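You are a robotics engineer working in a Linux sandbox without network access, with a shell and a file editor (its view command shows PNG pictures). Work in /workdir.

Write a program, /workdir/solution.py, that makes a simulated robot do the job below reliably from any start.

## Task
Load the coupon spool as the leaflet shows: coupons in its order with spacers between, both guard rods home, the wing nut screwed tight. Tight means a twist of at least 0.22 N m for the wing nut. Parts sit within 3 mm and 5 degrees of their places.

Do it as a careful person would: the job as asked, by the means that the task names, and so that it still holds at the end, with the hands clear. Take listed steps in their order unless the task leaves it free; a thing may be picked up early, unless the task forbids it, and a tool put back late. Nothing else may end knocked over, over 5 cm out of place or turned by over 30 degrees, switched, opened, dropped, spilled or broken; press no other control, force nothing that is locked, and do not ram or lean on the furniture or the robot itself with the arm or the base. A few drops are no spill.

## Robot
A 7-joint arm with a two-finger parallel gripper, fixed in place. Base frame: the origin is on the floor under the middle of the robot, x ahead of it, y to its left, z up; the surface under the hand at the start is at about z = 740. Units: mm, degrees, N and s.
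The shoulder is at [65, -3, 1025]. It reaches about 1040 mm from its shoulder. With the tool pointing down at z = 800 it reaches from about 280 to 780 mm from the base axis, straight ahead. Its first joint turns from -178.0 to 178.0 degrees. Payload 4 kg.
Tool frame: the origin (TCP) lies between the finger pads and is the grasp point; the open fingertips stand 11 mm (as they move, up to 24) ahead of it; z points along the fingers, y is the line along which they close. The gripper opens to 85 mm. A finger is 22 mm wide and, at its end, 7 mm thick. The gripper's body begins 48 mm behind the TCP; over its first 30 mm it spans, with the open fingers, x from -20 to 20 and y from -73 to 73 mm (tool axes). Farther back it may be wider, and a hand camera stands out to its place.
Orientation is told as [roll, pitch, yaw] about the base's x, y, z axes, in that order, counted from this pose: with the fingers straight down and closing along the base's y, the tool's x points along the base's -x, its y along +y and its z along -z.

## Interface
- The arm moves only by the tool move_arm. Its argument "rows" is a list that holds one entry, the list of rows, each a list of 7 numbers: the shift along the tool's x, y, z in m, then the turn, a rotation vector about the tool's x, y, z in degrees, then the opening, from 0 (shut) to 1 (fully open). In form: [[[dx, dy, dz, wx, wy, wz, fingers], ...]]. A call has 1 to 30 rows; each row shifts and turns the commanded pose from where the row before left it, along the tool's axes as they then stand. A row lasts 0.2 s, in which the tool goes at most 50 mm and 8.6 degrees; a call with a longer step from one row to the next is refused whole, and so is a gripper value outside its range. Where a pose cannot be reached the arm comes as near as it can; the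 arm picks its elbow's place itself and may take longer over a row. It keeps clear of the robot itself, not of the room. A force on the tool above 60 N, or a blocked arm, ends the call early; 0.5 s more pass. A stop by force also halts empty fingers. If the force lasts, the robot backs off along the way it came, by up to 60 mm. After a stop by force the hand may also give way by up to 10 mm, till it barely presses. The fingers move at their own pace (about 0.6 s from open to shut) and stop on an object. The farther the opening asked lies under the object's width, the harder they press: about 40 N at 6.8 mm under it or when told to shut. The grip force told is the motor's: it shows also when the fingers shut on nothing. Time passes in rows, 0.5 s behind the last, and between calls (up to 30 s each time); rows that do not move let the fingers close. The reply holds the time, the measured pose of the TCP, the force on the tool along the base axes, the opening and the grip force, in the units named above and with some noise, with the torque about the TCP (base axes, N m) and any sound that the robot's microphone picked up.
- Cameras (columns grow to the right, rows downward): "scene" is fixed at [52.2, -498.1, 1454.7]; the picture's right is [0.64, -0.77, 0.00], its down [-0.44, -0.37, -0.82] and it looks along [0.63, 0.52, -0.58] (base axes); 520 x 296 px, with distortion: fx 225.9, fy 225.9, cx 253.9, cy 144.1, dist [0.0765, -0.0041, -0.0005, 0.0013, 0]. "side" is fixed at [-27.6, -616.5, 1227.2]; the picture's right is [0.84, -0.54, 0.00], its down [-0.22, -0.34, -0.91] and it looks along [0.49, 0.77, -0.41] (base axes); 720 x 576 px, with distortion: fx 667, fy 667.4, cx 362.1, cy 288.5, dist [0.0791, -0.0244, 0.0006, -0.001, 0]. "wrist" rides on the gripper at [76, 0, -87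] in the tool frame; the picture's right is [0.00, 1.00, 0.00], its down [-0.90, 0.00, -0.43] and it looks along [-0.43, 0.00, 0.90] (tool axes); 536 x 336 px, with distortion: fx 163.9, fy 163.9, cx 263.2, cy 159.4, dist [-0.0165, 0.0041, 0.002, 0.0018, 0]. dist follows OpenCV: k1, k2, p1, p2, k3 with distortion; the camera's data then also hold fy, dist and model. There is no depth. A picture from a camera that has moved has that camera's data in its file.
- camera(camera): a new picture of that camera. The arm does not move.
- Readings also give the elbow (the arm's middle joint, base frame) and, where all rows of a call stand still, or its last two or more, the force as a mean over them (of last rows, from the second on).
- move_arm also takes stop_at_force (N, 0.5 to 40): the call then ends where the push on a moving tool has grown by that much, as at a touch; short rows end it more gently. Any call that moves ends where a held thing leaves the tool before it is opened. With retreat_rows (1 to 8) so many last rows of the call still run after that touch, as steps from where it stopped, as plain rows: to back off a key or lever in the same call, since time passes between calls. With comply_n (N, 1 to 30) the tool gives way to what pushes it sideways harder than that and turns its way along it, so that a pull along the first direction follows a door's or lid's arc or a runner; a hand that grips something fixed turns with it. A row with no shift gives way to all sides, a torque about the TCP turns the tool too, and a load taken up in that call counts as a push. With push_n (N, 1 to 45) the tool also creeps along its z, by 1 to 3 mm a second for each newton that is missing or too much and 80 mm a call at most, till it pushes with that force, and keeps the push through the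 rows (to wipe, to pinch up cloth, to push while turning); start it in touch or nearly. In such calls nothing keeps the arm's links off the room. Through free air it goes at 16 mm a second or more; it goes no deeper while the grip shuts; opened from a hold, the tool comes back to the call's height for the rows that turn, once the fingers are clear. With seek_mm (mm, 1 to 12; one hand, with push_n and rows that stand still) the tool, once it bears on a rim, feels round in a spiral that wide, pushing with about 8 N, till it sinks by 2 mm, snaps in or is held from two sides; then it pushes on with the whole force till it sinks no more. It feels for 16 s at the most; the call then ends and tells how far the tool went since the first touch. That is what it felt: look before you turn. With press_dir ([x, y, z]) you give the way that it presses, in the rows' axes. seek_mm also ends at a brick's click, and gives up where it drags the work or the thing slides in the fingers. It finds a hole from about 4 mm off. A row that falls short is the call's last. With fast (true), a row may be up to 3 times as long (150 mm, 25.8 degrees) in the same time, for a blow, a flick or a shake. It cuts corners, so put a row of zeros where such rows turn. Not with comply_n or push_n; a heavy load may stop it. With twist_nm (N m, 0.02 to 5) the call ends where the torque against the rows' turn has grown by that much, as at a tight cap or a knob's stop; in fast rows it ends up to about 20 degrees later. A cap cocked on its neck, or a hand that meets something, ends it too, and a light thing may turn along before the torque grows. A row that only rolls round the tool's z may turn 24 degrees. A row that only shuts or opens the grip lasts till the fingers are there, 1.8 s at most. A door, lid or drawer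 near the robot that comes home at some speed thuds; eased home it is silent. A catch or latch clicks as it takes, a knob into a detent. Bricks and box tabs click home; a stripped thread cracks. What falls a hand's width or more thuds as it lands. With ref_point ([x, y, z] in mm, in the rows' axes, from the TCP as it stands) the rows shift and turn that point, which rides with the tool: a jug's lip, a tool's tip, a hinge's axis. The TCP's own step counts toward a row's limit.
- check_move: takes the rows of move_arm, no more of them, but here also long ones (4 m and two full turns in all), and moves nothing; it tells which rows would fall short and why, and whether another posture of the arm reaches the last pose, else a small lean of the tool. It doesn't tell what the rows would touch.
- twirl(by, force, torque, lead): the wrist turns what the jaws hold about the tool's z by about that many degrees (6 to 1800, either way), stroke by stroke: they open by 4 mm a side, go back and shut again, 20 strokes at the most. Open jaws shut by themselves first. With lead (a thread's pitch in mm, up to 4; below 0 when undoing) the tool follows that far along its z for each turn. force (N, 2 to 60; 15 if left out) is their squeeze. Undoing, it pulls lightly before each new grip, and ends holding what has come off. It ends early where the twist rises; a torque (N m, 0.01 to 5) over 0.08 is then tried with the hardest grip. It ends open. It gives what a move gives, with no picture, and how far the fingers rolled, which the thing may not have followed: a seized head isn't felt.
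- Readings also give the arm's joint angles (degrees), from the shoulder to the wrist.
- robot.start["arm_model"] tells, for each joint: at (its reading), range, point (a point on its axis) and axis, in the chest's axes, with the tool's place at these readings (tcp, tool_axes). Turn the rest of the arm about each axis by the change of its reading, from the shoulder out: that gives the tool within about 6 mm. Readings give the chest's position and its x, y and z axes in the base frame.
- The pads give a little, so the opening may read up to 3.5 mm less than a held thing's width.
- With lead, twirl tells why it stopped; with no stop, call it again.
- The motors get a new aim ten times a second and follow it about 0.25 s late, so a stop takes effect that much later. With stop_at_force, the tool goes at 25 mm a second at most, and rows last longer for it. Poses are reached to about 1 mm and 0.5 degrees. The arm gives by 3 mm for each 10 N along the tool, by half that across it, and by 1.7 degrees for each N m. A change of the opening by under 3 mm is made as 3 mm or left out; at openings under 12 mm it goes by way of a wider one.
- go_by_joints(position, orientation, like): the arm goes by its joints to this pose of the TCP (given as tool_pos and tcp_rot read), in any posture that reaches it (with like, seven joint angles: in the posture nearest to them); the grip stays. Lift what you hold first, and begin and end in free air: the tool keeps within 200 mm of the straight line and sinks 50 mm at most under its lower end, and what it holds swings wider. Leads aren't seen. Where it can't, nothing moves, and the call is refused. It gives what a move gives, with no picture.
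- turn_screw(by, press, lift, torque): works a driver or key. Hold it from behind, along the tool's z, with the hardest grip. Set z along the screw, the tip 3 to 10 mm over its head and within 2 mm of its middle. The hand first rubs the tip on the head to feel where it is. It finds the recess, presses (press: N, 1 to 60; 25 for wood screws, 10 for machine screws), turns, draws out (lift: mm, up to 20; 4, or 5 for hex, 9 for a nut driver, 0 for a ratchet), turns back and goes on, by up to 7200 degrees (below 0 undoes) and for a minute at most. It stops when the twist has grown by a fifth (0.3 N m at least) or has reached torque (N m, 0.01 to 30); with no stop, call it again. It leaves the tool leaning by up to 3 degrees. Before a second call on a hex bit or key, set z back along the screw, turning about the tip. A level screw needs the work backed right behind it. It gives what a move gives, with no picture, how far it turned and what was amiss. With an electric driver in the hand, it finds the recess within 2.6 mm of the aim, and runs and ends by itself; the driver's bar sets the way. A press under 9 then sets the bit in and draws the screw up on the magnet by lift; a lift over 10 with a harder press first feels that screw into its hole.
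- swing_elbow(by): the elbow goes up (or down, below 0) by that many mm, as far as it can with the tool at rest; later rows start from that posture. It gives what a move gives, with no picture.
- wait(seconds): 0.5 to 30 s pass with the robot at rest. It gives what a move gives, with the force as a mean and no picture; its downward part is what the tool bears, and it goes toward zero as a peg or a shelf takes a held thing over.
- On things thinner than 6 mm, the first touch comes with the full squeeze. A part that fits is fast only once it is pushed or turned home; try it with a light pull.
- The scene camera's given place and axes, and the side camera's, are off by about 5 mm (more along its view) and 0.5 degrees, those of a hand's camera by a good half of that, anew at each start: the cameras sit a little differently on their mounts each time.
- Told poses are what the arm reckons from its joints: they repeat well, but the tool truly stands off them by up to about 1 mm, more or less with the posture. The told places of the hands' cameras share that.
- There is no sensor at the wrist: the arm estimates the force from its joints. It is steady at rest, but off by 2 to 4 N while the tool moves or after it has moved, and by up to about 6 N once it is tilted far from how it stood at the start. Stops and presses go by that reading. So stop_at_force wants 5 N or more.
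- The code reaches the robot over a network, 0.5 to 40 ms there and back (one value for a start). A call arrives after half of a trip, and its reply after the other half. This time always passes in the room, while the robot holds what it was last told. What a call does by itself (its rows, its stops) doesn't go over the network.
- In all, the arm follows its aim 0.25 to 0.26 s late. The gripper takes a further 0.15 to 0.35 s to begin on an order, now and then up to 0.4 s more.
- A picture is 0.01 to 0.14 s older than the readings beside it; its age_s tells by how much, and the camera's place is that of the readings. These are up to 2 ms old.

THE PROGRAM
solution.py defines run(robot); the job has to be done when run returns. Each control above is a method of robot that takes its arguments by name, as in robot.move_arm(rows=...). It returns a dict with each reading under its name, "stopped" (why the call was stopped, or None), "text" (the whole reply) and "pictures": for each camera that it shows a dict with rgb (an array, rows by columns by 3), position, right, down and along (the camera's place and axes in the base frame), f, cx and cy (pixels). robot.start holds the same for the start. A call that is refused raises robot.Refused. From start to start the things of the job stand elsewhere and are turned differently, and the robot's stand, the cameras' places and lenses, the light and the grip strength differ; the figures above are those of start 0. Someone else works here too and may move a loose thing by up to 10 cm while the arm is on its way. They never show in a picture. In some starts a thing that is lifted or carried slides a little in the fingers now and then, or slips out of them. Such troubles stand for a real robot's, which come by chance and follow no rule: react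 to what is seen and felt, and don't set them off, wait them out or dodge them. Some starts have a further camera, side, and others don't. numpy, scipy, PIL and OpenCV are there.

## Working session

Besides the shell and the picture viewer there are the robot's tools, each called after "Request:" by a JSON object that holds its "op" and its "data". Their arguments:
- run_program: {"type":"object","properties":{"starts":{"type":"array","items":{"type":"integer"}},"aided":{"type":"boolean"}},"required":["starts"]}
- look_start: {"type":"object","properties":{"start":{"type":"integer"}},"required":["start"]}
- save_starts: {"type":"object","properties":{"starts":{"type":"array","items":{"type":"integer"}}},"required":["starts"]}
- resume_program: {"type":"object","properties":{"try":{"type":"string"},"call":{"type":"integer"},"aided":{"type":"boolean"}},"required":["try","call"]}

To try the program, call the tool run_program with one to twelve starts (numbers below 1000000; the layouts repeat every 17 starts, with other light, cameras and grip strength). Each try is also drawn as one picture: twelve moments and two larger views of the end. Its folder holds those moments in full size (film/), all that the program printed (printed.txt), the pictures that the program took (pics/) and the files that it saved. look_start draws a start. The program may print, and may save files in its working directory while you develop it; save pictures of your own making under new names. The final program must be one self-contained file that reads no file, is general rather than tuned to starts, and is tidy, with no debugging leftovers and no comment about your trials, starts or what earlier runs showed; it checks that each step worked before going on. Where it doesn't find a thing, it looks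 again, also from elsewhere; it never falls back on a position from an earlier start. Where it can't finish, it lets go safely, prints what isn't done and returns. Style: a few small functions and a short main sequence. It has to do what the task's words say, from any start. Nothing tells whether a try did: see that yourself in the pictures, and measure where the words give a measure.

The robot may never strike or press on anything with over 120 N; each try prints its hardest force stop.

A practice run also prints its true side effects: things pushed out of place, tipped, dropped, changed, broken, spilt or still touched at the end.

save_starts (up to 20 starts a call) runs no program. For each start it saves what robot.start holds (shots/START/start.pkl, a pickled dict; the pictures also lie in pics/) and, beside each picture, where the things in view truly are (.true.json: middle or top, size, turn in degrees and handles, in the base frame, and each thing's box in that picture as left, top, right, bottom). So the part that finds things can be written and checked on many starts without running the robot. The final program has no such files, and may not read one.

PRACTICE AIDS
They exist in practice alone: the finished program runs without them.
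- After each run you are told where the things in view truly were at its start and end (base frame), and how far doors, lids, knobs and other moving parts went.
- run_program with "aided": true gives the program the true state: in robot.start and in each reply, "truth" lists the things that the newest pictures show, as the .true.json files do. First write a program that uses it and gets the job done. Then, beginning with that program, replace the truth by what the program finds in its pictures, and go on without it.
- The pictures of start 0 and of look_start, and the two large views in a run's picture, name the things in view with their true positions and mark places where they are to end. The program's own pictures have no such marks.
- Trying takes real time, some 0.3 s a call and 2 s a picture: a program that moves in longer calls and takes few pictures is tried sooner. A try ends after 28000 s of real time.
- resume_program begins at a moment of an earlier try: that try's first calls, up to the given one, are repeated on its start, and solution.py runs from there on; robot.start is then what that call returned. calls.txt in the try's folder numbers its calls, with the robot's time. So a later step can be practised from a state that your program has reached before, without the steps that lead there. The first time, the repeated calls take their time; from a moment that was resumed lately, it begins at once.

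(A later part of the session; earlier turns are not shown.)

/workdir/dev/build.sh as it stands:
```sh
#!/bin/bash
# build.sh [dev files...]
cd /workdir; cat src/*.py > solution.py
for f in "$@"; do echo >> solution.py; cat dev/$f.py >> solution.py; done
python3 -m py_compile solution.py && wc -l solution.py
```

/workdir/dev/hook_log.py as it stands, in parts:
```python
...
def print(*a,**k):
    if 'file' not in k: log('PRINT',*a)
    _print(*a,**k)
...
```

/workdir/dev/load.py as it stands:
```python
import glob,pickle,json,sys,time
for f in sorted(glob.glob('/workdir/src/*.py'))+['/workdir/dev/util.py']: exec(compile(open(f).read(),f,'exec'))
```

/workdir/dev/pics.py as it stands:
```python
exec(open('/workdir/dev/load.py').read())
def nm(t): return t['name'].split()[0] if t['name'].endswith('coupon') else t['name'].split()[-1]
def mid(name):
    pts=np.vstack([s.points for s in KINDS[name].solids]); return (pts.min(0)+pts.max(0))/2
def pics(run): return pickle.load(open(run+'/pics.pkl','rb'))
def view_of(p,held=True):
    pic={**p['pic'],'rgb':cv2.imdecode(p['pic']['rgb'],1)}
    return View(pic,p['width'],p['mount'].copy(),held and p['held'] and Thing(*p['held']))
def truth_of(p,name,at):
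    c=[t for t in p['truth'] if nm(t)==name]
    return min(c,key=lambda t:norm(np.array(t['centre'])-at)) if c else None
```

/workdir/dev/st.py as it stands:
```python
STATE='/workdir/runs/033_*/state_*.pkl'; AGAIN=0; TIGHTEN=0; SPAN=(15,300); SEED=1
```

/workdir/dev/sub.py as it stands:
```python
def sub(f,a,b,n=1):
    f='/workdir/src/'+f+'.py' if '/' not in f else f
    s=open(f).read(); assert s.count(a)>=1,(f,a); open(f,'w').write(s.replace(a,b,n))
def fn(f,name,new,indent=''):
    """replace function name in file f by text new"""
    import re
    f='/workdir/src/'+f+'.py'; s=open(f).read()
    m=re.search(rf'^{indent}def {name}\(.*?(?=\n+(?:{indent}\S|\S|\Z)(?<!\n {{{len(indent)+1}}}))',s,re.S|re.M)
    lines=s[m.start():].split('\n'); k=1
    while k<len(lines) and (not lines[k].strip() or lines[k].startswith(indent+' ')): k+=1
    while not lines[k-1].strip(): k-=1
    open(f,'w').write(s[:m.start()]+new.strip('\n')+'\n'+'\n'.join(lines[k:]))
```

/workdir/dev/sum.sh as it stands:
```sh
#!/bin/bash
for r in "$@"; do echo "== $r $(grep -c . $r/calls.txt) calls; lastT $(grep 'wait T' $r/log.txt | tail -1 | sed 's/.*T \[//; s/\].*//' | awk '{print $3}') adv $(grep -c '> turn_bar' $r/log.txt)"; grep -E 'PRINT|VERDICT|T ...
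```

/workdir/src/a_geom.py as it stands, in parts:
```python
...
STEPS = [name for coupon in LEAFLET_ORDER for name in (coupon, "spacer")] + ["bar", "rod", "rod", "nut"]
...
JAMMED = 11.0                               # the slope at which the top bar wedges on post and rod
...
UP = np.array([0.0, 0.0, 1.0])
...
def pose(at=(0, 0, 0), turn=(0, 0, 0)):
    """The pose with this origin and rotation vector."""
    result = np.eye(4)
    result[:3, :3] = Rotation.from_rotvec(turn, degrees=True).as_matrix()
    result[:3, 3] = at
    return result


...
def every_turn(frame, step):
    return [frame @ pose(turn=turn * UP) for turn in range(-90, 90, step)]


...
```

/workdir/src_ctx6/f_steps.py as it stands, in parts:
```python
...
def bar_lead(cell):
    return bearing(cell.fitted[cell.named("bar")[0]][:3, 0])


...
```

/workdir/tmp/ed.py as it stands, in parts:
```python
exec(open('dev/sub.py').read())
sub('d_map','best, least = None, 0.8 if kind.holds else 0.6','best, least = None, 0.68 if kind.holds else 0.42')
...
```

```bash
cd /workdir && python3 - <<'E'
exec(open('dev/sub.py').read())
sub('src/f_steps.py','''    return every_turn(level, 3) + [level @ pose(2 * UP, (bar_lead(cell) + turn) * UP) @ pose(turn=(0, slope, 0))
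                                   for turn in around(6, 2) for slope in (-JAMMED, JAMMED)]
''','''    slopes = (-JAMMED, JAMMED) if len(cell.fitted) < len(STEPS) else ()
    return every_turn(level, 3) + [level @ pose(2 * UP, (bar_lead(cell) + turn) * UP) @ pose(turn=(0, slope, 0))
                                   for turn in around(6, 2) for slope in slopes]
''')
E
echo "STATE='/workdir/runs/038_start118/state_*.pkl'; AGAIN=1; TIGHTEN=1; SPAN=(15,300); SEED=1" > dev/st.py; dev/build.sh hook_log st main_resume
```

```text
1543 solution.py
```

Request:
{"op": "resume_program", "data": {"try": "038_start118", "call": 401, "aided": true}}

```text
start 118: the program ran to its end; ended at 1239 s after 395 calls; force stops 0; side effects: none; picture: runs/039_start118/film.png
truly, at the start (base frame, mm): spool base middle [447.0, 522.0, 817.0], turned -70.0 degrees; copper disc coupon middle [229.0, 570.0, 764.0], turned 139.0 degrees; spool spacer middle [427.0, 308.0, 747.0], turned 164.0 degrees; scaled disc coupon middle [246.0, 721.0, 764.0], turned 139.0 degrees; spool spacer middle [418.0, 186.0, 747.0], turned 146.0 degrees; brass disc coupon middle [136.0, 594.0, 764.0], turned 139.0 degrees; spool spacer middle [589.0, 134.0, 747.0], turned 143.0 degrees; coated disc coupon middle [283.0, 633.0, 764.0], turned 139.0 degrees; spool spacer middle [328.0, 249.0, 747.0], turned 138.0 degrees; aluminium disc coupon middle [191.0, 658.0, 764.0], turned 139.0 degrees; spool spacer middle [481.0, 336.0, 747.0], turned 128.0 degrees; top bar middle [341.0, 397.0, 745.0], turned -156.0 degrees; guard rod middle [597.0, 306.0, 818.0], turned 164.0 degrees; guard rod middle [654.0, 289.0, 818.0], turned 164.0 degrees; wing nut middle [578.0, 419.0, 752.0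], turned 36.0 degrees; coupon peg board middle [223.0, 630.0, 754.0], turned -41.0 degrees
truly, at the end (base frame, mm): spool base middle [447.0, 523.0, 817.0], turned -75.0 degrees; copper disc coupon middle [447.0, 523.0, 773.0], turned 103.0 degrees; spool spacer middle [447.0, 522.0, 801.0], turned 163.0 degrees; scaled disc coupon middle [447.0, 523.0, 792.0], turned 107.0 degrees; spool spacer middle [447.0, 523.0, 839.0], turned 161.0 degrees; brass disc coupon middle [447.0, 523.0, 811.0], turned 100.0 degrees; spool spacer middle [447.0, 523.0, 858.0], turned 168.0 degrees; coated disc coupon middle [447.0, 523.0, 830.0], turned 104.0 degrees; spool spacer middle [447.0, 522.0, 820.0], turned 132.0 degrees; aluminium disc coupon middle [446.0, 522.0, 849.0], turned 107.0 degrees; spool spacer middle [447.0, 523.0, 783.0], turned 136.0 degrees; top bar middle [447.0, 523.0, 870.0], turned -77.0 degrees; guard rod middle [461.0, 464.0, 819.0], turned -152.0 degrees; guard rod middle [433.0, 581.0, 819.0], turned -168.0 degrees; wing nut middle [447.0, 523.0, 887.0], turned -91.0 degrees; leaflet middle [644.0, 648.0, 873.0], turned -37.0 degrees
Trouble with the rod: resumed
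```

```bash
cd /workdir; dev/sum.sh runs/039_start118; sed -n '20,75p' runs/039_start118/log.txt | cut -c1-230
```

```text
== runs/039_start118 796 calls; lastT 0.76 adv 1
[401] PRINT Trouble with the rod: resumed
[431] MISSING
[796] VERDICT cop773 spa783 sca792 spa801 bra811 spa820 coa830 spa839 alu849 spa858 bar870y-2 nut887 rod819/1.9 rod819/1.5 base [447.0, 523.0, 817.0] -75.0
[427]     mv 18  [448.1, 522.8, 940.0] [0.1, 0.1, -133.8] F [-0.3, 0.2, -0.3] T 0.13 w 85.2 0.0 j [55, 53, 6, 42, -4, 85, -5] t 747.4 
[429]     mv 18  [447.7, 523.2, 939.9] [0.0, -0.1, 116.6] F [-1.2, -0.1, 0.5] T 0.19 w 85.2 0.0 j [62, 54, 26, 42, -21, 87, -108] t 751.6 
[430]     mv swing_elbow {'by': 100} [447.8, 523.1, 940.2] [0.0, -0.1, 116.6] F [0.0, 1.2, -0.3] T 0.13 w 85.2 0.0 j [59, 53, 17, 42, -14, 86, -111] t 752.8 
[431] found nut[578, 419, 740] rod[656, 290, 874] MISSING
[431] > fit_part rod True
[431] > confirm rod 0.42
[432]     mv 19  [465.5, 467.6, 940.4] [0.1, 0.0, -130.8] F [1.4, 2.1, 1.0] T 0.07 w 85.2 0.1 j [47, 48, -6, 53, 4, 79, -2] t 771.4 
[433]   q bar 0.52 at [445.36 525.26 865.5 ] tilt 0.0 yaw -67.1 err [-2.64  4.25 -2.49] true tilt 11 yaw -70.0 
[433]   q bar 0.76 at [447.55 522.24 867.5 ] tilt 11.0 yaw -70.2 err [-0.12  0.34 -0.58] true tilt 11 yaw -70.0 
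[433]   q base 0.84 at [446.72 522.52 740.  ] tilt 0.0 yaw -70.2 err [-0.28  0.52  6.75] true tilt 0 yaw -70.0 
[434]     mv 7  [427.2, 577.8, 945.0] [-0.1, 0.0, -122.6] F [-0.4, -2.2, 1.1] T -0.08 w 0.0 32.5 j [56, 62, -6, 22, 6, 96, -1] t 774.7 
[435]     mv 11 {'stop_at_force': 15} [427.7, 577.9, 900.0] [-0.1, 0.1, -122.6] F [1.7, 0.3, 2.9] T 0.06 w 0.0 32.7 j [56, 62, -6, 31, 6, 87, -2] t 777.4 
[436]     mv 3  [427.7, 577.7, 944.4] [-0.1, 0.0, -122.6] F [1.4, -1.3, 0.9] T 0.1 w 0.0 32.6 j [56, 62, -6, 22, 6, 96, -1] t 778.6 
[437]     mv 7  [468.5, 465.2, 940.0] [0.1, 0.2, -131.1] F [0.6, -0.6, 0.2] T -0.05 w 84.8 0.0 j [46, 48, -6, 54, 5, 79, -2] t 780.5 
[438]   q bar 0.51 at [449.04 519.13 867.5 ] tilt 11.0 yaw -73.0 err [ 2.32 -3.79  1.42] true tilt 1 yaw -70.0 
[438]   q bar 0.77 at [447.13 522.91 865.5 ] tilt 0.0 yaw -69.5 err [ 0.13  0.91 -0.49] true tilt 1 yaw -70.0 
[438]   q base 0.82 at [446.73 522.31 740.  ] tilt 0.0 yaw -70.1 err [-0.27  0.31  6.75] true tilt 0 yaw -70.0 
[438]   q rod 0.84 at [468.05 465.03 875.5 ] tilt 0.6 yaw -72.1 err [-0.46 -1.35 -0.5 ] true tilt 1 yaw -145.0 
[438] < confirm True
[438] > fit_part rod False
[438] > pick rod
[438] > plan_grip rod
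[438] < plan_grip (16, array([0., 0., 9.]), 315, 16, 16, 0)
[439]     mv 11  [651.7, 287.5, 946.9] [0.0, 16.0, -151.0] F [-0.9, -0.5, -1.0] T 0.21 w 56.0 0.1 j [24, 41, -3, 68, 1, 56, 3] t 792.7 
[440]   q rod 0.89 at [655.68 290.65 874.  ] tilt 0.0 yaw -15.7 err [ 1.68  1.65 -1.  ] true tilt 1 yaw 164.0 
[440]   q holder 0.62 at [623.78 295.66 740.  ] tilt 0.0 yaw -16.0 err [-0.22 -1.34 -0.  ] true tilt 0 yaw -16.0 
[441]     mv 2  [651.9, 287.9, 934.6] [0.0, 16.0, -151.0] F [-0.2, 0.7, 0.1] T 0.1 w 32.0 0.1 j [24, 41, -3, 69, 1, 54, 3] t 793.8 
[442]   q rod 0.87 at [655.57 290.73 874.  ] tilt 0.0 yaw -15.4 err [ 1.57  1.73 -1.  ] true tilt 1 yaw 164.0 
[443]     mv 2  [651.4, 288.5, 930.1] [0.0, 16.0, -150.5] F [2.0, 0.0, 1.3] T 0.15 w 32.0 0.0 j [24, 42, -3, 69, 1, 53, 3] t 794.8 
[444]     mv 7 {'stop_at_force': 7} [650.9, 288.4, 902.5] [0.0, 16.0, -150.5] F [-1.3, 0.2, 1.4] T 0.07 w 32.0 0.0 j [24, 43, -3, 72, 1, 49, 3] t 796.8 
[445]     mv 1  [650.9, 288.5, 902.7] [0.0, 16.0, -150.5] F [-1.2, 0.2, 1.5] T 0.09 w 15.6 31.2 j [24, 43, -3, 72, 1, 49, 3] t 797.9 
[446]     mv 7  [651.0, 288.8, 947.1] [0.0, 16.0, -150.5] F [0.1, 0.0, 0.0] T -0.12 w 15.6 31.3 j [24, 41, -3, 68, 1, 56, 3] t 799.8 
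[446] > line_up (0, 0)
[447]     mv 17  [379.8, 550.0, 1083.6] [0.2, 15.8, -115.4] F [0.8, -2.0, -0.8] T 0.01 w 15.6 31.1 j [54, 35, -12, 53, 7, 76, 1] t 803.9 
[448]   q bar 0.98 at [447.7  522.96 865.5 ] tilt 0.0 yaw -70.1 err [ 0.7   0.96 -0.49] true tilt 1 yaw -70.0 
[448]   q base 1.00 at [447.33 522.97 740.  ] tilt 0.0 yaw -70.1 err [0.33 0.97 6.75] true tilt 0 yaw -70.0 
[448]   q rod 0.97 at [ 382.11  553.8  1055.01] tilt 2.3 yaw 19.7 err [-0.2  -0.46 -0.94] true tilt 2 yaw -161.0 HELD
[448]   q rod 0.94 at [ 382.35  554.41 1056.76] tilt 2.5 yaw 19.7 err [-0.03 -0.02  0.81] true tilt 2 yaw -161.0 HELD
[449]     mv 3  [426.2, 575.2, 1055.2] [-0.7, 17.8, -115.7] F [0.7, -0.6, 0.6] T 0.17 w 15.6 31.2 j [51, 41, -12, 48, 6, 74, 5] t 805.6 
[450]     mv 3  [425.1, 574.6, 1042.9] [-0.7, 17.8, -115.1] F [1.3, -0.1, 1.6] T 0.04 w 15.6 31.3 j [51, 41, -12, 50, 6, 71, 5] t 806.7 
[451]   q bar 0.97 at [447.63 522.94 865.5 ] tilt 0.0 yaw -70.1 err [ 0.63  0.94 -0.49] true tilt 1 yaw -70.0 
[451]   q base 0.97 at [447.17 522.85 740.  ] tilt 0.0 yaw -70.1 err [0.17 0.85 6.75] true tilt 0 yaw -70.0 
[452]     mv 2  [425.3, 574.7, 1039.1] [-0.7, 17.8, -115.2] F [1.5, 0.5, 1.3] T 0.26 w 15.6 30.5 j [51, 41, -12, 51, 6, 71, 5] t 808.0 
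[452] < line_up 90
[452] > lower 90
[453]     mv 28 {'stop_at_force': 8} [425.5, 574.3, 905.2] [-0.7, 17.8, -115.7] F [2.2, 0.9, -0.2] T 0.17 w 15.6 30.9 j [50, 46, -11, 68, 7, 50, 4] t 815.1 
[453] < lower True
[453] > let_go
[454]     mv 1  [425.5, 574.4, 905.3] [-0.7, 17.8, -115.7] F [2.2, 1.0, 0.2] T 0.18 w 28.4 0.1 j [50, 46, -11, 68, 7, 50, 4] t 816.2 
[455]     mv 4  [424.6, 574.5, 935.0] [-0.7, 17.8, -115.6] F [1.5, -0.3, -0.7] T 0.15 w 28.4 0.0 j [50, 44, -12, 65, 7, 54, 4] t 817.5 
[455] > confirm rod
[456]     mv 7  [423.1, 572.8, 939.7] [0.2, 0.0, -122.4] F [0.6, -0.7, 0.7] T 0.07 w 84.8 0.1 j [56, 60, -7, 27, 7, 93, -2] t 819.6 
[457]   q bar 0.69 at [447.63 523.33 865.5 ] tilt 0.0 yaw -70.7 err [ 0.63  0.33 -0.49] true tilt 0 yaw -71.0 
[457]   q bar 0.69 at [447.63 523.33 865.5 ] tilt 0.0 yaw -70.7 err [ 0.63  0.33 -0.49] true tilt 0 yaw -71.0 
[457]   q base 0.86 at [447.19 522.31 740.  ] tilt 0.0 yaw -70.1 err [0.19 0.31 6.75] true tilt 0 yaw -70.0 
[457]   q rod 0.78 at [426.75 579.2  875.5 ] tilt 0.8 yaw -71.6 err [-0.77 -1.37 -1.5 ] true tilt 0 yaw -161.0 
```

View /workdir/runs/039_start118/film.png

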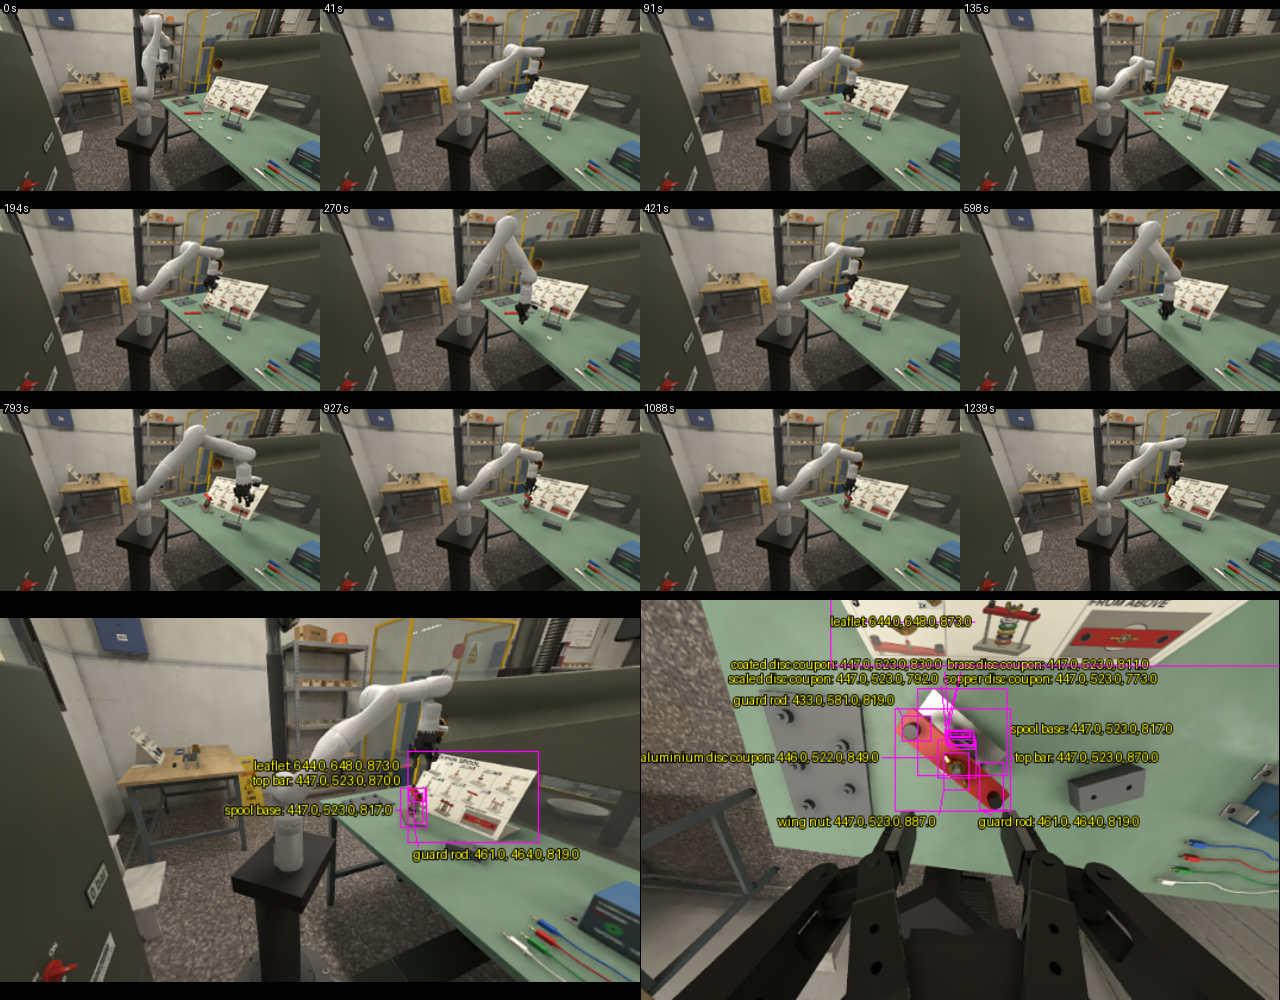

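```bash
cd /workdir; cp -r src src_ctx7; dev/build.sh hook_log
```

```text
1519 solution.py
```

Request:
{"op": "run_program", "data": {"starts": [119,120,121,122,123,124,125,126,127,128], "aided": true}}

```text
start 119: the program ran to its end; ended at 931 s after 642 calls; force stops 0; side effects: none; picture: runs/040_start119/film.png
truly, at the start (base frame, mm): spool base middle [475.0, 111.0, 817.0], turned -95.0 degrees; copper disc coupon middle [442.0, 294.0, 764.0], turned 98.0 degrees; spool spacer middle [302.0, 62.0, 747.0], turned 104.0 degrees; scaled disc coupon middle [554.0, 397.0, 764.0], turned 98.0 degrees; spool spacer middle [364.0, 30.0, 747.0], turned 80.0 degrees; brass disc coupon middle [388.0, 373.0, 764.0], turned 98.0 degrees; spool spacer middle [283.0, -127.0, 747.0], turned 113.0 degrees; coated disc coupon middle [525.0, 305.0, 764.0], turned 98.0 degrees; spool spacer middle [288.0, -57.0, 747.0], turned 94.0 degrees; aluminium disc coupon middle [471.0, 385.0, 764.0], turned 98.0 degrees; spool spacer middle [424.0, -128.0, 747.0], turned -120.0 degrees; top bar middle [572.0, 23.0, 745.0], turned -94.0 degrees; guard rod middle [499.0, -121.0, 818.0], turned 80.0 degrees; guard rod middle [489.0, -180.0, 818.0], turned 80.0 degrees; wing nut middle [425.0, -26.0, 752.0], turned -6.0 degrees; coupon peg board middle [477.0, 342.0, 754.0], turned -82.0 degrees
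truly, at the end (base frame, mm): spool base middle [475.0, 111.0, 817.0], turned -99.0 degrees; copper disc coupon middle [475.0, 112.0, 773.0], turned 66.0 degrees; spool spacer middle [475.0, 111.0, 801.0], turned 94.0 degrees; scaled disc coupon middle [475.0, 112.0, 792.0], turned 62.0 degrees; spool spacer middle [475.0, 112.0, 783.0], turned 90.0 degrees; brass disc coupon middle [475.0, 111.0, 811.0], turned 45.0 degrees; spool spacer middle [475.0, 112.0, 858.0], turned 147.0 degrees; coated disc coupon middle [475.0, 112.0, 830.0], turned 64.0 degrees; spool spacer middle [475.0, 112.0, 839.0], turned 114.0 degrees; aluminium disc coupon middle [475.0, 111.0, 849.0], turned 59.0 degrees; spool spacer middle [475.0, 112.0, 820.0], turned 48.0 degrees; top bar middle [475.0, 111.0, 870.0], turned -99.0 degrees; guard rod middle [465.0, 52.0, 819.0], turned 93.0 degrees; guard rod middle [485.0, 171.0, 819.0], turned 124.0 degrees; wing nut middle [475.0, 111.0, 887.0], turned -36.0 degrees; coupon peg board middle [480.0, 341.0, 754.0], turned -82.0 degrees
Trouble with the brass: the part slipped out of the fingers
The spool is loaded and its nut is tight.

start 120: the program ran to its end; ended at 1025 s after 690 calls; force stops 0; side effects: none; picture: runs/040_start120/film.png
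truly, at the start (base frame, mm): spool base middle [468.0, 369.0, 817.0], turned 54.0 degrees; copper disc coupon middle [305.0, 532.0, 764.0], turned 104.0 degrees; spool spacer middle [487.0, 127.0, 747.0], turned 100.0 degrees; scaled disc coupon middle [406.0, 647.0, 764.0], turned 104.0 degrees; spool spacer middle [614.0, 225.0, 747.0], turned 105.0 degrees; brass disc coupon middle [243.0, 605.0, 764.0], turned 104.0 degrees; spool spacer middle [701.0, 122.0, 747.0], turned 148.0 degrees; coated disc coupon middle [387.0, 553.0, 764.0], turned 104.0 degrees; spool spacer middle [649.0, 277.0, 747.0], turned 143.0 degrees; aluminium disc coupon middle [325.0, 626.0, 764.0], turned 104.0 degrees; spool spacer middle [560.0, 279.0, 747.0], turned 159.0 degrees; top bar middle [381.0, 254.0, 745.0], turned 135.0 degrees; guard rod middle [754.0, 272.0, 818.0], turned 108.0 degrees; guard rod middle [772.0, 215.0, 818.0], turned 108.0 degrees; wing nut middle [576.0, 357.0, 752.0], turned 26.0 degrees; coupon peg board middle [335.0, 585.0, 754.0], turned -76.0 degrees
truly, at the end (base frame, mm): spool base middle [467.0, 370.0, 817.0], turned 45.0 degrees; copper disc coupon middle [467.0, 370.0, 773.0], turned 60.0 degrees; spool spacer middle [467.0, 370.0, 839.0], turned 131.0 degrees; scaled disc coupon middle [467.0, 370.0, 792.0], turned 73.0 degrees; spool spacer middle [466.0, 370.0, 820.0], turned 105.0 degrees; brass disc coupon middle [467.0, 370.0, 811.0], turned 58.0 degrees; spool spacer middle [467.0, 370.0, 858.0], turned 154.0 degrees; coated disc coupon middle [467.0, 371.0, 830.0], turned 63.0 degrees; spool spacer middle [466.0, 370.0, 801.0], turned 150.0 degrees; aluminium disc coupon middle [467.0, 370.0, 849.0], turned 86.0 degrees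; spool spacer middle [466.0, 370.0, 783.0], turned 151.0 degrees; top bar middle [467.0, 370.0, 870.0], turned -135.0 degrees; guard rod middle [425.0, 327.0, 819.0], turned 121.0 degrees; guard rod middle [509.0, 413.0, 819.0], turned 121.0 degrees; wing nut middle [467.0, 370.0, 887.0], turned -1.0 degrees; coupon peg board middle [335.0, 584.0, 754.0], turned -76.0 degrees
Trouble with the spacer: the part slipped out of the fingers
Trouble with the spacer: the part slipped out of the fingers
The spool is loaded and its nut is tight.

start 121: the program ran to its end; ended at 1124 s after 747 calls; force stops 0; side effects: none; picture: runs/040_start121/film.png
truly, at the start (base frame, mm): spool base middle [634.0, 19.0, 817.0], turned 166.0 degrees; copper disc coupon middle [565.0, 293.0, 764.0], turned 82.0 degrees; spool spacer middle [445.0, -60.0, 747.0], turned -13.0 degrees; scaled disc coupon middle [701.0, 362.0, 764.0], turned 82.0 degrees; spool spacer middle [493.0, -71.0, 747.0], turned 102.0 degrees; brass disc coupon middle [534.0, 384.0, 764.0], turned 82.0 degrees; spool spacer middle [590.0, -254.0, 747.0], turned 104.0 degrees; coated disc coupon middle [648.0, 282.0, 764.0], turned 82.0 degrees; spool spacer middle [536.0, -113.0, 747.0], turned 85.0 degrees; aluminium disc coupon middle [617.0, 373.0, 764.0], turned 82.0 degrees; spool spacer middle [606.0, -168.0, 747.0], turned 115.0 degrees; top bar middle [444.0, 79.0, 745.0], turned 99.0 degrees; guard rod middle [710.0, -198.0, 818.0], turned 90.0 degrees; guard rod middle [710.0, -258.0, 818.0], turned 90.0 degrees; wing nut middle [646.0, -107.0, 752.0], turned 7.0 degrees; rod holder middle [708.0, -227.0, 760.0], turned -90.0 degrees
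truly, at the end (base frame, mm): spool base middle [633.0, 20.0, 817.0], turned 161.0 degrees; copper disc coupon middle [634.0, 20.0, 773.0], turned -147.0 degrees; spool spacer middle [633.0, 20.0, 839.0], turned -7.0 degrees; scaled disc coupon middle [633.0, 20.0, 792.0], turned 56.0 degrees; spool spacer middle [633.0, 19.0, 801.0], turned 115.0 degrees; brass disc coupon middle [633.0, 20.0, 811.0], turned 18.0 degrees; spool spacer middle [634.0, 20.0, 858.0], turned 124.0 degrees; coated disc coupon middle [633.0, 20.0, 830.0], turned 48.0 degrees; spool spacer middle [633.0, 20.0, 783.0], turned 80.0 degrees; aluminium disc coupon middle [633.0, 20.0, 849.0], turned 48.0 degrees; spool spacer middle [634.0, 19.0, 820.0], turned 143.0 degrees; top bar middle [634.0, 20.0, 870.0], turned -20.0 degrees; guard rod middle [690.0, 0.0, 819.0], turned 98.0 degrees; guard rod middle [577.0, 40.0, 819.0], turned 130.0 degrees; wing nut middle [633.0, 20.0, 887.0], turned -140.0 degrees; leaflet middle [896.0, 74.0, 873.0], turned -89.0 degrees
Trouble with the copper: the part slipped out of the fingers
Trouble with the copper: the part slipped out of the fingers
Trouble with the rod: the part slipped out of the fingers
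The spool is loaded and its nut is tight.

start 122: the program ran to its end; ended at 866 s after 615 calls; force stops 0; side effects: none; picture: runs/040_start122/film.png
truly, at the start (base frame, mm): spool base middle [406.0, 428.0, 817.0], turned -136.0 degrees; copper disc coupon middle [149.0, 476.0, 764.0], turned 150.0 degrees; spool spacer middle [313.0, 133.0, 747.0], turned -68.0 degrees; scaled disc coupon middle [137.0, 628.0, 764.0], turned 150.0 degrees; spool spacer middle [397.0, 264.0, 747.0], turned 147.0 degrees; brass disc coupon middle [53.0, 483.0, 764.0], turned 150.0 degrees; spool spacer middle [518.0, 192.0, 747.0], turned -50.0 degrees; coated disc coupon middle [191.0, 549.0, 764.0], turned 150.0 degrees; spool spacer middle [444.0, 241.0, 747.0], turned 119.0 degrees; aluminium disc coupon middle [95.0, 555.0, 764.0], turned 150.0 degrees; spool spacer middle [406.0, 133.0, 747.0], turned -157.0 degrees; top bar middle [277.0, 301.0, 745.0], turned 93.0 degrees; guard rod middle [597.0, 279.0, 818.0], turned 163.0 degrees; guard rod middle [654.0, 262.0, 818.0], turned 163.0 degrees; wing nut middle [492.0, 361.0, 752.0], turned 25.0 degrees; coupon peg board middle [132.0, 534.0, 754.0], turned -30.0 degrees
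truly, at the end (base frame, mm): spool base middle [406.0, 428.0, 817.0], turned -139.0 degrees; copper disc coupon middle [406.0, 428.0, 773.0], turned 117.0 degrees; spool spacer middle [407.0, 428.0, 858.0], turned 30.0 degrees; scaled disc coupon middle [406.0, 428.0, 792.0], turned 99.0 degrees; spool spacer middle [406.0, 428.0, 783.0], turned 171.0 degrees; brass disc coupon middle [406.0, 428.0, 811.0], turned 98.0 degrees; spool spacer middle [405.0, 428.0, 820.0], turned -13.0 degrees; coated disc coupon middle [406.0, 428.0, 830.0], turned 116.0 degrees; spool spacer middle [406.0, 429.0, 801.0], turned 134.0 degrees; aluminium disc coupon middle [406.0, 428.0, 849.0], turned 98.0 degrees; spool spacer middle [406.0, 428.0, 839.0], turned -135.0 degrees; top bar middle [406.0, 428.0, 870.0], turned 40.0 degrees; guard rod middle [452.0, 467.0, 819.0], turned 177.0 degrees; guard rod middle [361.0, 389.0, 819.0], turned -168.0 degrees; wing nut middle [406.0, 428.0, 887.0], turned -80.0 degrees; leaflet middle [536.0, 638.0, 873.0], turned -39.0 degrees
The spool is loaded and its nut is tight.

start 123: the program ran to its end; ended at 891 s after 645 calls; force stops 0; side effects: none; picture: runs/040_start123/film.png
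truly, at the start (base frame, mm): spool base middle [561.0, 392.0, 817.0], turned -123.0 degrees; copper disc coupon middle [288.0, 478.0, 764.0], turned 120.0 degrees; spool spacer middle [438.0, 220.0, 747.0], turned -108.0 degrees; scaled disc coupon middle [353.0, 617.0, 764.0], turned 120.0 degrees; spool spacer middle [493.0, 144.0, 747.0], turned 111.0 degrees; brass disc coupon middle [208.0, 531.0, 764.0], turned 120.0 degrees; spool spacer middle [553.0, 111.0, 747.0], turned 102.0 degrees; coated disc coupon middle [360.0, 521.0, 764.0], turned 120.0 degrees; spool spacer middle [546.0, 166.0, 747.0], turned 141.0 degrees; aluminium disc coupon middle [281.0, 574.0, 764.0], turned 120.0 degrees; spool spacer middle [574.0, 222.0, 747.0], turned 155.0 degrees; top bar middle [410.0, 417.0, 745.0], turned 41.0 degrees; guard rod middle [695.0, 209.0, 818.0], turned 116.0 degrees; guard rod middle [721.0, 155.0, 818.0], turned 116.0 degrees; wing nut middle [668.0, 348.0, 752.0], turned 9.0 degrees; rod holder middle [706.0, 182.0, 760.0], turned -64.0 degrees
truly, at the end (base frame, mm): spool base middle [563.0, 390.0, 817.0], turned -128.0 degrees; copper disc coupon middle [563.0, 390.0, 773.0], turned 97.0 degrees; spool spacer middle [563.0, 390.0, 801.0], turned -104.0 degrees; scaled disc coupon middle [564.0, 390.0, 792.0], turned 96.0 degrees; spool spacer middle [563.0, 390.0, 839.0], turned 130.0 degrees; brass disc coupon middle [562.0, 390.0, 811.0], turned 79.0 degrees; spool spacer middle [563.0, 389.0, 858.0], turned 123.0 degrees; coated disc coupon middle [562.0, 390.0, 830.0], turned 95.0 degrees; spool spacer middle [562.0, 390.0, 820.0], turned 127.0 degrees; aluminium disc coupon middle [563.0, 390.0, 849.0], turned 80.0 degrees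; spool spacer middle [563.0, 391.0, 783.0], turned 152.0 degrees; top bar middle [563.0, 390.0, 870.0], turned 52.0 degrees; guard rod middle [526.0, 343.0, 819.0], turned 127.0 degrees; guard rod middle [601.0, 437.0, 819.0], turned 140.0 degrees; wing nut middle [563.0, 390.0, 887.0], turned -154.0 degrees; leaflet middle [693.0, 653.0, 873.0], turned -45.0 degrees
The spool is loaded and its nut is tight.

start 124: the program ran to its end; ended at 854 s after 619 calls; force stops 0; side effects: none; picture: runs/040_start124/film.png
truly, at the start (base frame, mm): spool base middle [502.0, 430.0, 817.0], turned -55.0 degrees; copper disc coupon middle [228.0, 476.0, 764.0], turned 141.0 degrees; spool spacer middle [451.0, 272.0, 747.0], turned 122.0 degrees; scaled disc coupon middle [241.0, 628.0, 764.0], turned 141.0 degrees; spool spacer middle [659.0, 198.0, 747.0], turned -173.0 degrees; brass disc coupon middle [135.0, 498.0, 764.0], turned 141.0 degrees; spool spacer middle [533.0, 138.0, 747.0], turned 124.0 degrees; coated disc coupon middle [281.0, 542.0, 764.0], turned 141.0 degrees; spool spacer middle [483.0, 317.0, 747.0], turned 98.0 degrees; aluminium disc coupon middle [188.0, 563.0, 764.0], turned 141.0 degrees; spool spacer middle [508.0, 241.0, 747.0], turned 147.0 degrees; top bar middle [307.0, 319.0, 745.0], turned 121.0 degrees; guard rod middle [655.0, 390.0, 818.0], turned 154.0 degrees; guard rod middle [709.0, 365.0, 818.0], turned 154.0 degrees; wing nut middle [568.0, 268.0, 752.0], turned 30.0 degrees; banana plug middle [711.0, -99.0, 746.0], turned 135.0 degrees
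truly, at the end (base frame, mm): spool base middle [502.0, 431.0, 817.0], turned -55.0 degrees; copper disc coupon middle [502.0, 430.0, 773.0], turned 103.0 degrees; spool spacer middle [502.0, 431.0, 801.0], turned 135.0 degrees; scaled disc coupon middle [503.0, 431.0, 792.0], turned 116.0 degrees; spool spacer middle [502.0, 431.0, 839.0], turned -140.0 degrees; brass disc coupon middle [502.0, 430.0, 811.0], turned 109.0 degrees; spool spacer middle [502.0, 430.0, 858.0], turned 157.0 degrees; coated disc coupon middle [503.0, 431.0, 830.0], turned 109.0 degrees; spool spacer middle [502.0, 431.0, 783.0], turned 116.0 degrees; aluminium disc coupon middle [502.0, 431.0, 849.0], turned 111.0 degrees; spool spacer middle [502.0, 431.0, 820.0], turned 169.0 degrees; top bar middle [502.0, 431.0, 870.0], turned 124.0 degrees; guard rod middle [536.0, 381.0, 819.0], turned 153.0 degrees; guard rod middle [469.0, 481.0, 819.0], turned 177.0 degrees; wing nut middle [502.0, 431.0, 887.0], turned -87.0 degrees; rod holder middle [680.0, 377.0, 760.0], turned -26.0 degrees
The spool is loaded and its nut is tight.

start 125: the program ran to its end; ended at 1048 s after 706 calls; force stops 0; side effects: none; picture: runs/040_start125/film.png
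truly, at the start (base frame, mm): spool base middle [452.0, 173.0, 817.0], turned -173.0 degrees; copper disc coupon middle [470.0, 338.0, 764.0], turned 91.0 degrees; spool spacer middle [301.0, -50.0, 747.0], turned 93.0 degrees; scaled disc coupon middle [594.0, 427.0, 764.0], turned 91.0 degrees; spool spacer middle [271.0, -118.0, 747.0], turned 173.0 degrees; brass disc coupon middle [426.0, 423.0, 764.0], turned 91.0 degrees; spool spacer middle [319.0, -101.0, 747.0], turned 64.0 degrees; coated disc coupon middle [554.0, 340.0, 764.0], turned 91.0 degrees; spool spacer middle [422.0, -59.0, 747.0], turned 73.0 degrees; aluminium disc coupon middle [510.0, 425.0, 764.0], turned 91.0 degrees; spool spacer middle [375.0, -87.0, 747.0], turned 147.0 degrees; top bar middle [398.0, 20.0, 745.0], turned 176.0 degrees; guard rod middle [479.0, -140.0, 818.0], turned 69.0 degrees; guard rod middle [458.0, -196.0, 818.0], turned 69.0 degrees; wing nut middle [558.0, -5.0, 752.0], turned -5.0 degrees; coupon peg board middle [511.0, 382.0, 754.0], turned -89.0 degrees
truly, at the end (base frame, mm): spool base middle [452.0, 173.0, 817.0], turned 180.0 degrees; copper disc coupon middle [452.0, 174.0, 773.0], turned 63.0 degrees; spool spacer middle [452.0, 173.0, 801.0], turned 143.0 degrees; scaled disc coupon middle [452.0, 173.0, 792.0], turned 62.0 degrees; spool spacer middle [451.0, 174.0, 858.0], turned -128.0 degrees; brass disc coupon middle [452.0, 173.0, 811.0], turned 75.0 degrees; spool spacer middle [452.0, 173.0, 839.0], turned 111.0 degrees; coated disc coupon middle [452.0, 173.0, 830.0], turned 87.0 degrees; spool spacer middle [452.0, 173.0, 783.0], turned 109.0 degrees; aluminium disc coupon middle [452.0, 173.0, 849.0], turned 76.0 degrees; spool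 spacer middle [451.0, 173.0, 820.0], turned 178.0 degrees; top bar middle [452.0, 173.0, 870.0], turned 178.0 degrees; guard rod middle [512.0, 172.0, 819.0], turned 115.0 degrees; guard rod middle [392.0, 174.0, 819.0], turned 149.0 degrees; wing nut middle [452.0, 173.0, 887.0], turned -105.0 degrees; coupon peg board middle [511.0, 382.0, 754.0], turned -89.0 degrees
Trouble with the spacer: the part slipped out of the fingers
Trouble with the rod: the part slipped out of the fingers
The spool is loaded and its nut is tight.

start 126: the program ran to its end; ended at 1169 s after 651 calls; force stops 0; side effects: none; picture: runs/040_start126/film.png
truly, at the start (base frame, mm): spool base middle [405.0, 550.0, 817.0], turned 60.0 degrees; copper disc coupon middle [278.0, 611.0, 764.0], turned 149.0 degrees; spool spacer middle [354.0, 325.0, 747.0], turned -152.0 degrees; scaled disc coupon middle [270.0, 763.0, 764.0], turned 149.0 degrees; spool spacer middle [529.0, 271.0, 747.0], turned 135.0 degrees; brass disc coupon middle [183.0, 620.0, 764.0], turned 149.0 degrees; spool spacer middle [407.0, 190.0, 747.0], turned 116.0 degrees; coated disc coupon middle [322.0, 682.0, 764.0], turned 149.0 degrees; spool spacer middle [334.0, 282.0, 747.0], turned 152.0 degrees; aluminium disc coupon middle [227.0, 691.0, 764.0], turned 149.0 degrees; spool spacer middle [419.0, 323.0, 747.0], turned 136.0 degrees; top bar middle [275.0, 413.0, 745.0], turned 6.0 degrees; guard rod middle [585.0, 394.0, 818.0], turned 125.0 degrees; guard rod middle [619.0, 345.0, 818.0], turned 125.0 degrees; wing nut middle [495.0, 400.0, 752.0], turned 15.0 degrees
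truly, at the end (base frame, mm): spool base middle [423.0, 608.0, 817.0], turned 59.0 degrees; copper disc coupon middle [423.0, 608.0, 773.0], turned 133.0 degrees; spool spacer middle [423.0, 608.0, 802.0], turned -137.0 degrees; scaled disc coupon middle [422.0, 608.0, 792.0], turned 135.0 degrees; spool spacer middle [422.0, 608.0, 840.0], turned 152.0 degrees; brass disc coupon middle [423.0, 608.0, 811.0], turned 131.0 degrees; spool spacer middle [422.0, 608.0, 859.0], turned 175.0 degrees; coated disc coupon middle [423.0, 608.0, 830.0], turned 162.0 degrees; spool spacer middle [423.0, 608.0, 821.0], turned 135.0 degrees; aluminium disc coupon middle [423.0, 608.0, 849.0], turned 132.0 degrees; spool spacer middle [423.0, 608.0, 783.0], turned 149.0 degrees; top bar middle [423.0, 608.0, 871.0], turned 59.0 degrees; guard rod middle [392.0, 556.0, 820.0], turned 149.0 degrees; guard rod middle [454.0, 660.0, 820.0], turned -165.0 degrees; wing nut middle [423.0, 608.0, 895.0], turned 60.0 degrees; coupon peg board middle [263.0, 669.0, 754.0], turned -31.0 degrees
Trouble with the copper: the pictures of the base do not agree
Trouble with the coated: the part slipped out of the fingers
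Trouble with the nut: the arm was stopped: out of reach
Trouble with the nut: the arm was stopped: out of reach
Trouble with the nut: the arm was stopped: out of reach
Trouble with the nut: the arm was stopped: out of reach
Trouble with the nut: the arm was stopped: out of reach
Trouble with the nut: the arm was stopped: out of reach
Trouble with the nut: the arm was stopped: out of reach
Trouble with the nut: the arm was stopped: out of reach
Trouble with the nut: the arm was stopped: out of reach
Trouble with the nut: the arm was stopped: out of reach
Not done: tightening; the nut could not be done.

start 127: the program ran to its end; ended at 929 s after 626 calls; force stops 0; side effects: none; picture: runs/040_start127/film.png
truly, at the start (base frame, mm): spool base middle [443.0, 397.0, 817.0], turned 164.0 degrees; copper disc coupon middle [248.0, 487.0, 764.0], turned 113.0 degrees; spool spacer middle [368.0, 177.0, 747.0], turned 134.0 degrees; scaled disc coupon middle [331.0, 615.0, 764.0], turned 113.0 degrees; spool spacer middle [419.0, 217.0, 747.0], turned 109.0 degrees; brass disc coupon middle [176.0, 550.0, 764.0], turned 113.0 degrees; spool spacer middle [545.0, 81.0, 747.0], turned 162.0 degrees; coated disc coupon middle [325.0, 519.0, 764.0], turned 113.0 degrees; spool spacer middle [428.0, 159.0, 747.0], turned 108.0 degrees; aluminium disc coupon middle [254.0, 582.0, 764.0], turned 113.0 degrees; spool spacer middle [499.0, 100.0, 747.0], turned 52.0 degrees; top bar middle [294.0, 265.0, 745.0], turned -61.0 degrees; guard rod middle [661.0, 310.0, 818.0], turned 145.0 degrees; guard rod middle [710.0, 276.0, 818.0], turned 145.0 degrees; wing nut middle [564.0, 320.0, 749.0], turned -24.0 degrees
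truly, at the end (base frame, mm): spool base middle [443.0, 397.0, 817.0], turned 160.0 degrees; copper disc coupon middle [443.0, 397.0, 773.0], turned 70.0 degrees; spool spacer middle [443.0, 397.0, 802.0], turned -168.0 degrees; scaled disc coupon middle [443.0, 397.0, 792.0], turned 98.0 degrees; spool spacer middle [444.0, 397.0, 783.0], turned 123.0 degrees; brass disc coupon middle [443.0, 397.0, 811.0], turned 73.0 degrees; spool spacer middle [443.0, 397.0, 858.0], turned -173.0 degrees; coated disc coupon middle [443.0, 397.0, 830.0], turned 91.0 degrees; spool spacer middle [443.0, 397.0, 820.0], turned 118.0 degrees; aluminium disc coupon middle [442.0, 397.0, 849.0], turned 75.0 degrees; spool spacer middle [443.0, 397.0, 839.0], turned 74.0 degrees; top bar middle [443.0, 398.0, 870.0], turned 161.0 degrees; guard rod middle [500.0, 377.0, 819.0], turned 163.0 degrees; guard rod middle [386.0, 417.0, 819.0], turned 161.0 degrees; wing nut middle [443.0, 397.0, 887.0], turned 93.0 degrees; leaflet middle [645.0, 615.0, 873.0], turned -47.0 degrees
The spool is loaded and its nut is tight.

start 128: the program ran to its end; ended at 936 s after 653 calls; force stops 0; side effects: none; picture: runs/040_start128/film.png
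truly, at the start (base frame, mm): spool base middle [539.0, 416.0, 817.0], turned -127.0 degrees; copper disc coupon middle [278.0, 452.0, 764.0], turned 127.0 degrees; spool spacer middle [447.0, 219.0, 747.0], turned 144.0 degrees; scaled disc coupon middle [326.0, 596.0, 764.0], turned 127.0 degrees; spool spacer middle [427.0, 165.0, 747.0], turned 148.0 degrees; brass disc coupon middle [192.0, 495.0, 764.0], turned 127.0 degrees; spool spacer middle [629.0, 67.0, 747.0], turned 147.0 degrees; coated disc coupon middle [345.0, 503.0, 764.0], turned 127.0 degrees; spool spacer middle [593.0, 212.0, 747.0], turned 80.0 degrees; aluminium disc coupon middle [259.0, 546.0, 764.0], turned 127.0 degrees; spool spacer middle [522.0, 83.0, 747.0], turned -3.0 degrees; top bar middle [350.0, 285.0, 745.0], turned 111.0 degrees; guard rod middle [699.0, 245.0, 818.0], turned 128.0 degrees; guard rod middle [735.0, 198.0, 818.0], turned 128.0 degrees; wing nut middle [658.0, 373.0, 749.0], turned 174.0 degrees; banana plug middle [747.0, -134.0, 746.0], turned 135.0 degrees
truly, at the end (base frame, mm): spool base middle [540.0, 416.0, 817.0], turned -132.0 degrees; copper disc coupon middle [541.0, 416.0, 773.0], turned 93.0 degrees; spool spacer middle [541.0, 416.0, 801.0], turned 154.0 degrees; scaled disc coupon middle [541.0, 416.0, 792.0], turned 95.0 degrees; spool spacer middle [541.0, 415.0, 820.0], turned 154.0 degrees; brass disc coupon middle [540.0, 415.0, 811.0], turned 89.0 degrees; spool spacer middle [541.0, 416.0, 858.0], turned -179.0 degrees; coated disc coupon middle [541.0, 416.0, 830.0], turned 96.0 degrees; spool spacer middle [540.0, 415.0, 783.0], turned 52.0 degrees; aluminium disc coupon middle [541.0, 416.0, 849.0], turned 84.0 degrees;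 spool spacer middle [541.0, 416.0, 839.0], turned 3.0 degrees; top bar middle [541.0, 416.0, 870.0], turned 48.0 degrees; guard rod middle [500.0, 371.0, 819.0], turned 136.0 degrees; guard rod middle [581.0, 460.0, 819.0], turned 137.0 degrees; wing nut middle [541.0, 416.0, 887.0], turned -95.0 degrees; leaflet middle [819.0, 503.0, 873.0], turned -48.0 degrees
The spool is loaded and its nut is tight.
```

```bash
cd /workdir && dev/sum.sh runs/040_* | grep -v 'out of reach' | cut -c1-200; cat > dev/moved.py <<'E'
exec(open('dev/pics.py').read())
import glob
n=0
for run in sorted(glob.glob('runs/0[2-9]*')):
    try: P=pics(run)
    except Exception: continue
    if not P or P[0]['call']>10 or not P[0].get('truth'): continue
    n+=1; last={}
    for p in P:
        for t in p['truth'] or []:
            k=nm(t)
            if k in('base','holder','board','leaflet'):
                c=np.array(t['centre'][:2])
                if k in last and norm(c-last[k][0])>15: print(run,k,'calls',last[k][1],p['call'],last[k][0],c,'moved',norm(c-last[k][0]).round(),'out',norm(last[k][0]-(60,0)).round(),norm(c-(60,0)).round(),'turn',t['yaw']-last[k][2])
                last[k]=(c,p['call'],t['yaw'])
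print(n,'runs')
import json
for f in sorted(glob.glob('shots/*/pics/000_scene.true.json'),key=lambda f:int(f.split('/')[1])):
    d=json.load(open(f)); d=d if isinstance(d,list) else d.get('things',d)
    b=[t for t in d if t['name']=='spool base']
    if b: print(f.split('/')[1],norm(np.array(b[0].get('centre',b[0].get('middle'))[:2])-(60,0)).round(),end='; ')
E
python3 dev/moved.py
```

```text
== runs/040_start119 642 calls; lastT 0.71 adv 1
[112]   TEXT ['heard: thud']
[112] PRINT Trouble with the brass: the part slipped out of the fingers
[640] PRINT The spool is loaded and its nut is tight.
[642] VERDICT cop773 spa783 sca792 spa801 bra811 spa820 coa830 spa839 alu849 spa858 bar870y0 nut887 rod819/0.7 rod819/1.0 base [475.0, 111.0, 817.0] -99.0
== runs/040_start120 690 calls; lastT 0.75 adv 1
[171]   TEXT ['heard: thud']
[171] PRINT Trouble with the spacer: the part slipped out of the fingers
[253]   TEXT ['heard: thud']
[253] PRINT Trouble with the spacer: the part slipped out of the fingers
[688] PRINT The spool is loaded and its nut is tight.
[690] VERDICT cop773 spa783 sca792 spa801 bra811 spa820 coa830 spa839 alu849 spa858t180 bar870y0 nut887 rod819/0.7 rod819/0.7 base [467.0, 370.0, 817.0] 45.0
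== runs/040_start121 747 calls; lastT 0.93 adv 1
[37]   TEXT ['heard: thud']
[37] PRINT Trouble with the copper: the part slipped out of the fingers
[64] MISSING
[77] PRINT Trouble with the copper: the part slipped out of the fingers
[354] PRINT Trouble with the rod: the part slipped out of the fingers
[745] PRINT The spool is loaded and its nut is tight.
[747] VERDICT cop773t180 spa783 sca792 spa801 bra811 spa820 coa830 spa839 alu849 spa858 bar870y-1 nut887 rod819/0.5 rod819/0.9 base [633.0, 20.0, 817.0] 161.0
== runs/040_start122 615 calls; lastT 0.75 adv 1
[613] PRINT The spool is loaded and its nut is tight.
[615] VERDICT cop773 spa783 sca792 spa801 bra811 spa820 coa830 spa839 alu849 spa858 bar870y-1 nut887 rod819/0.8 rod819/0.5 base [406.0, 428.0, 817.0] -139.0
== runs/040_start123 645 calls; lastT 0.79 adv 2
[643] PRINT The spool is loaded and its nut is tight.
[645] VERDICT cop773 spa783 sca792 spa801 bra811 spa820 coa830 spa839 alu849 spa858 bar870y0 nut887 rod819/0.3 rod819/1.1 base [563.0, 390.0, 817.0] -128.0
== runs/040_start124 619 calls; lastT 0.68 adv 1
[617] PRINT The spool is loaded and its nut is tight.
[619] VERDICT cop773 spa783 sca792 spa801 bra811 spa820 coa830 spa839 alu849 spa858 bar870y-1 nut887 rod819/0.9 rod819/1.7 base [502.0, 431.0, 817.0] -55.0
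== runs/040_start125 706 calls; lastT 0.96 adv 1
[96]   TEXT ['heard: thud']
[96] PRINT Trouble with the spacer: the part slipped out of the fingers
[292] PRINT Trouble with the rod: the part slipped out of the fingers
[704] PRINT The spool is loaded and its nut is tight.
[706] VERDICT cop773 spa783 sca792 spa801t180 bra811 spa820 coa830 spa839 alu849 spa858 bar870y-2 nut887 rod819/1.0 rod819/1.0 base [452.0, 173.0, 817.0] 180.0
== runs/040_start126 651 calls; lastT  adv 0
[31] PRINT Trouble with the copper: the pictures of the base do not agree
[194] PRINT Trouble with the coated: the part slipped out of the fingers
[649] PRINT Not done: tightening; the nut could not be done.
[651] VERDICT cop773 spa783 sca792 spa802 bra811 spa821 coa830 spa840 alu849 spa859 bar871y0 nut895 rod820/0.6 rod820/0.6 base [423.0, 608.0, 817.0] 59.0
== runs/040_start127 626 calls; lastT 0.83 adv 1
[624] PRINT The spool is loaded and its nut is tight.
[626] VERDICT cop773 spa783 sca792 spa802 bra811 spa820 coa830 spa839 alu849 spa858 bar870y1 nut887 rod819/0.8 rod819/0.8 base [443.0, 397.0, 817.0] 160.0
== runs/040_start128 653 calls; lastT 0.62 adv 2
[651] PRINT The spool is loaded and its nut is tight.
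[653] VERDICT cop773 spa783 sca792 spa801 bra811 spa820 coa830 spa839 alu849 spa858 bar870y0 nut887 rod819/0.4 rod819/1.0 base [540.0, 416.0, 817.0] -132.0
runs/030_start63 base calls 20 22 [501. 475.] [431. 546.] moved 100.0 out 648.0 660.0 turn -8.0
runs/040_start126 base calls 23 26 [405. 550.] [423. 608.] moved 61.0 out 649.0 708.0 turn -1.0
66 runs
0 430.0; 1 550.0; 2 574.0; 3 550.0; 4 636.0; 5 617.0; 6 428.0; 7 649.0; 8 552.0; 9 634.0; 10 494.0; 11 488.0; 12 648.0; 13 465.0; 14 549.0; 15 596.0; 16 650.0; 
```

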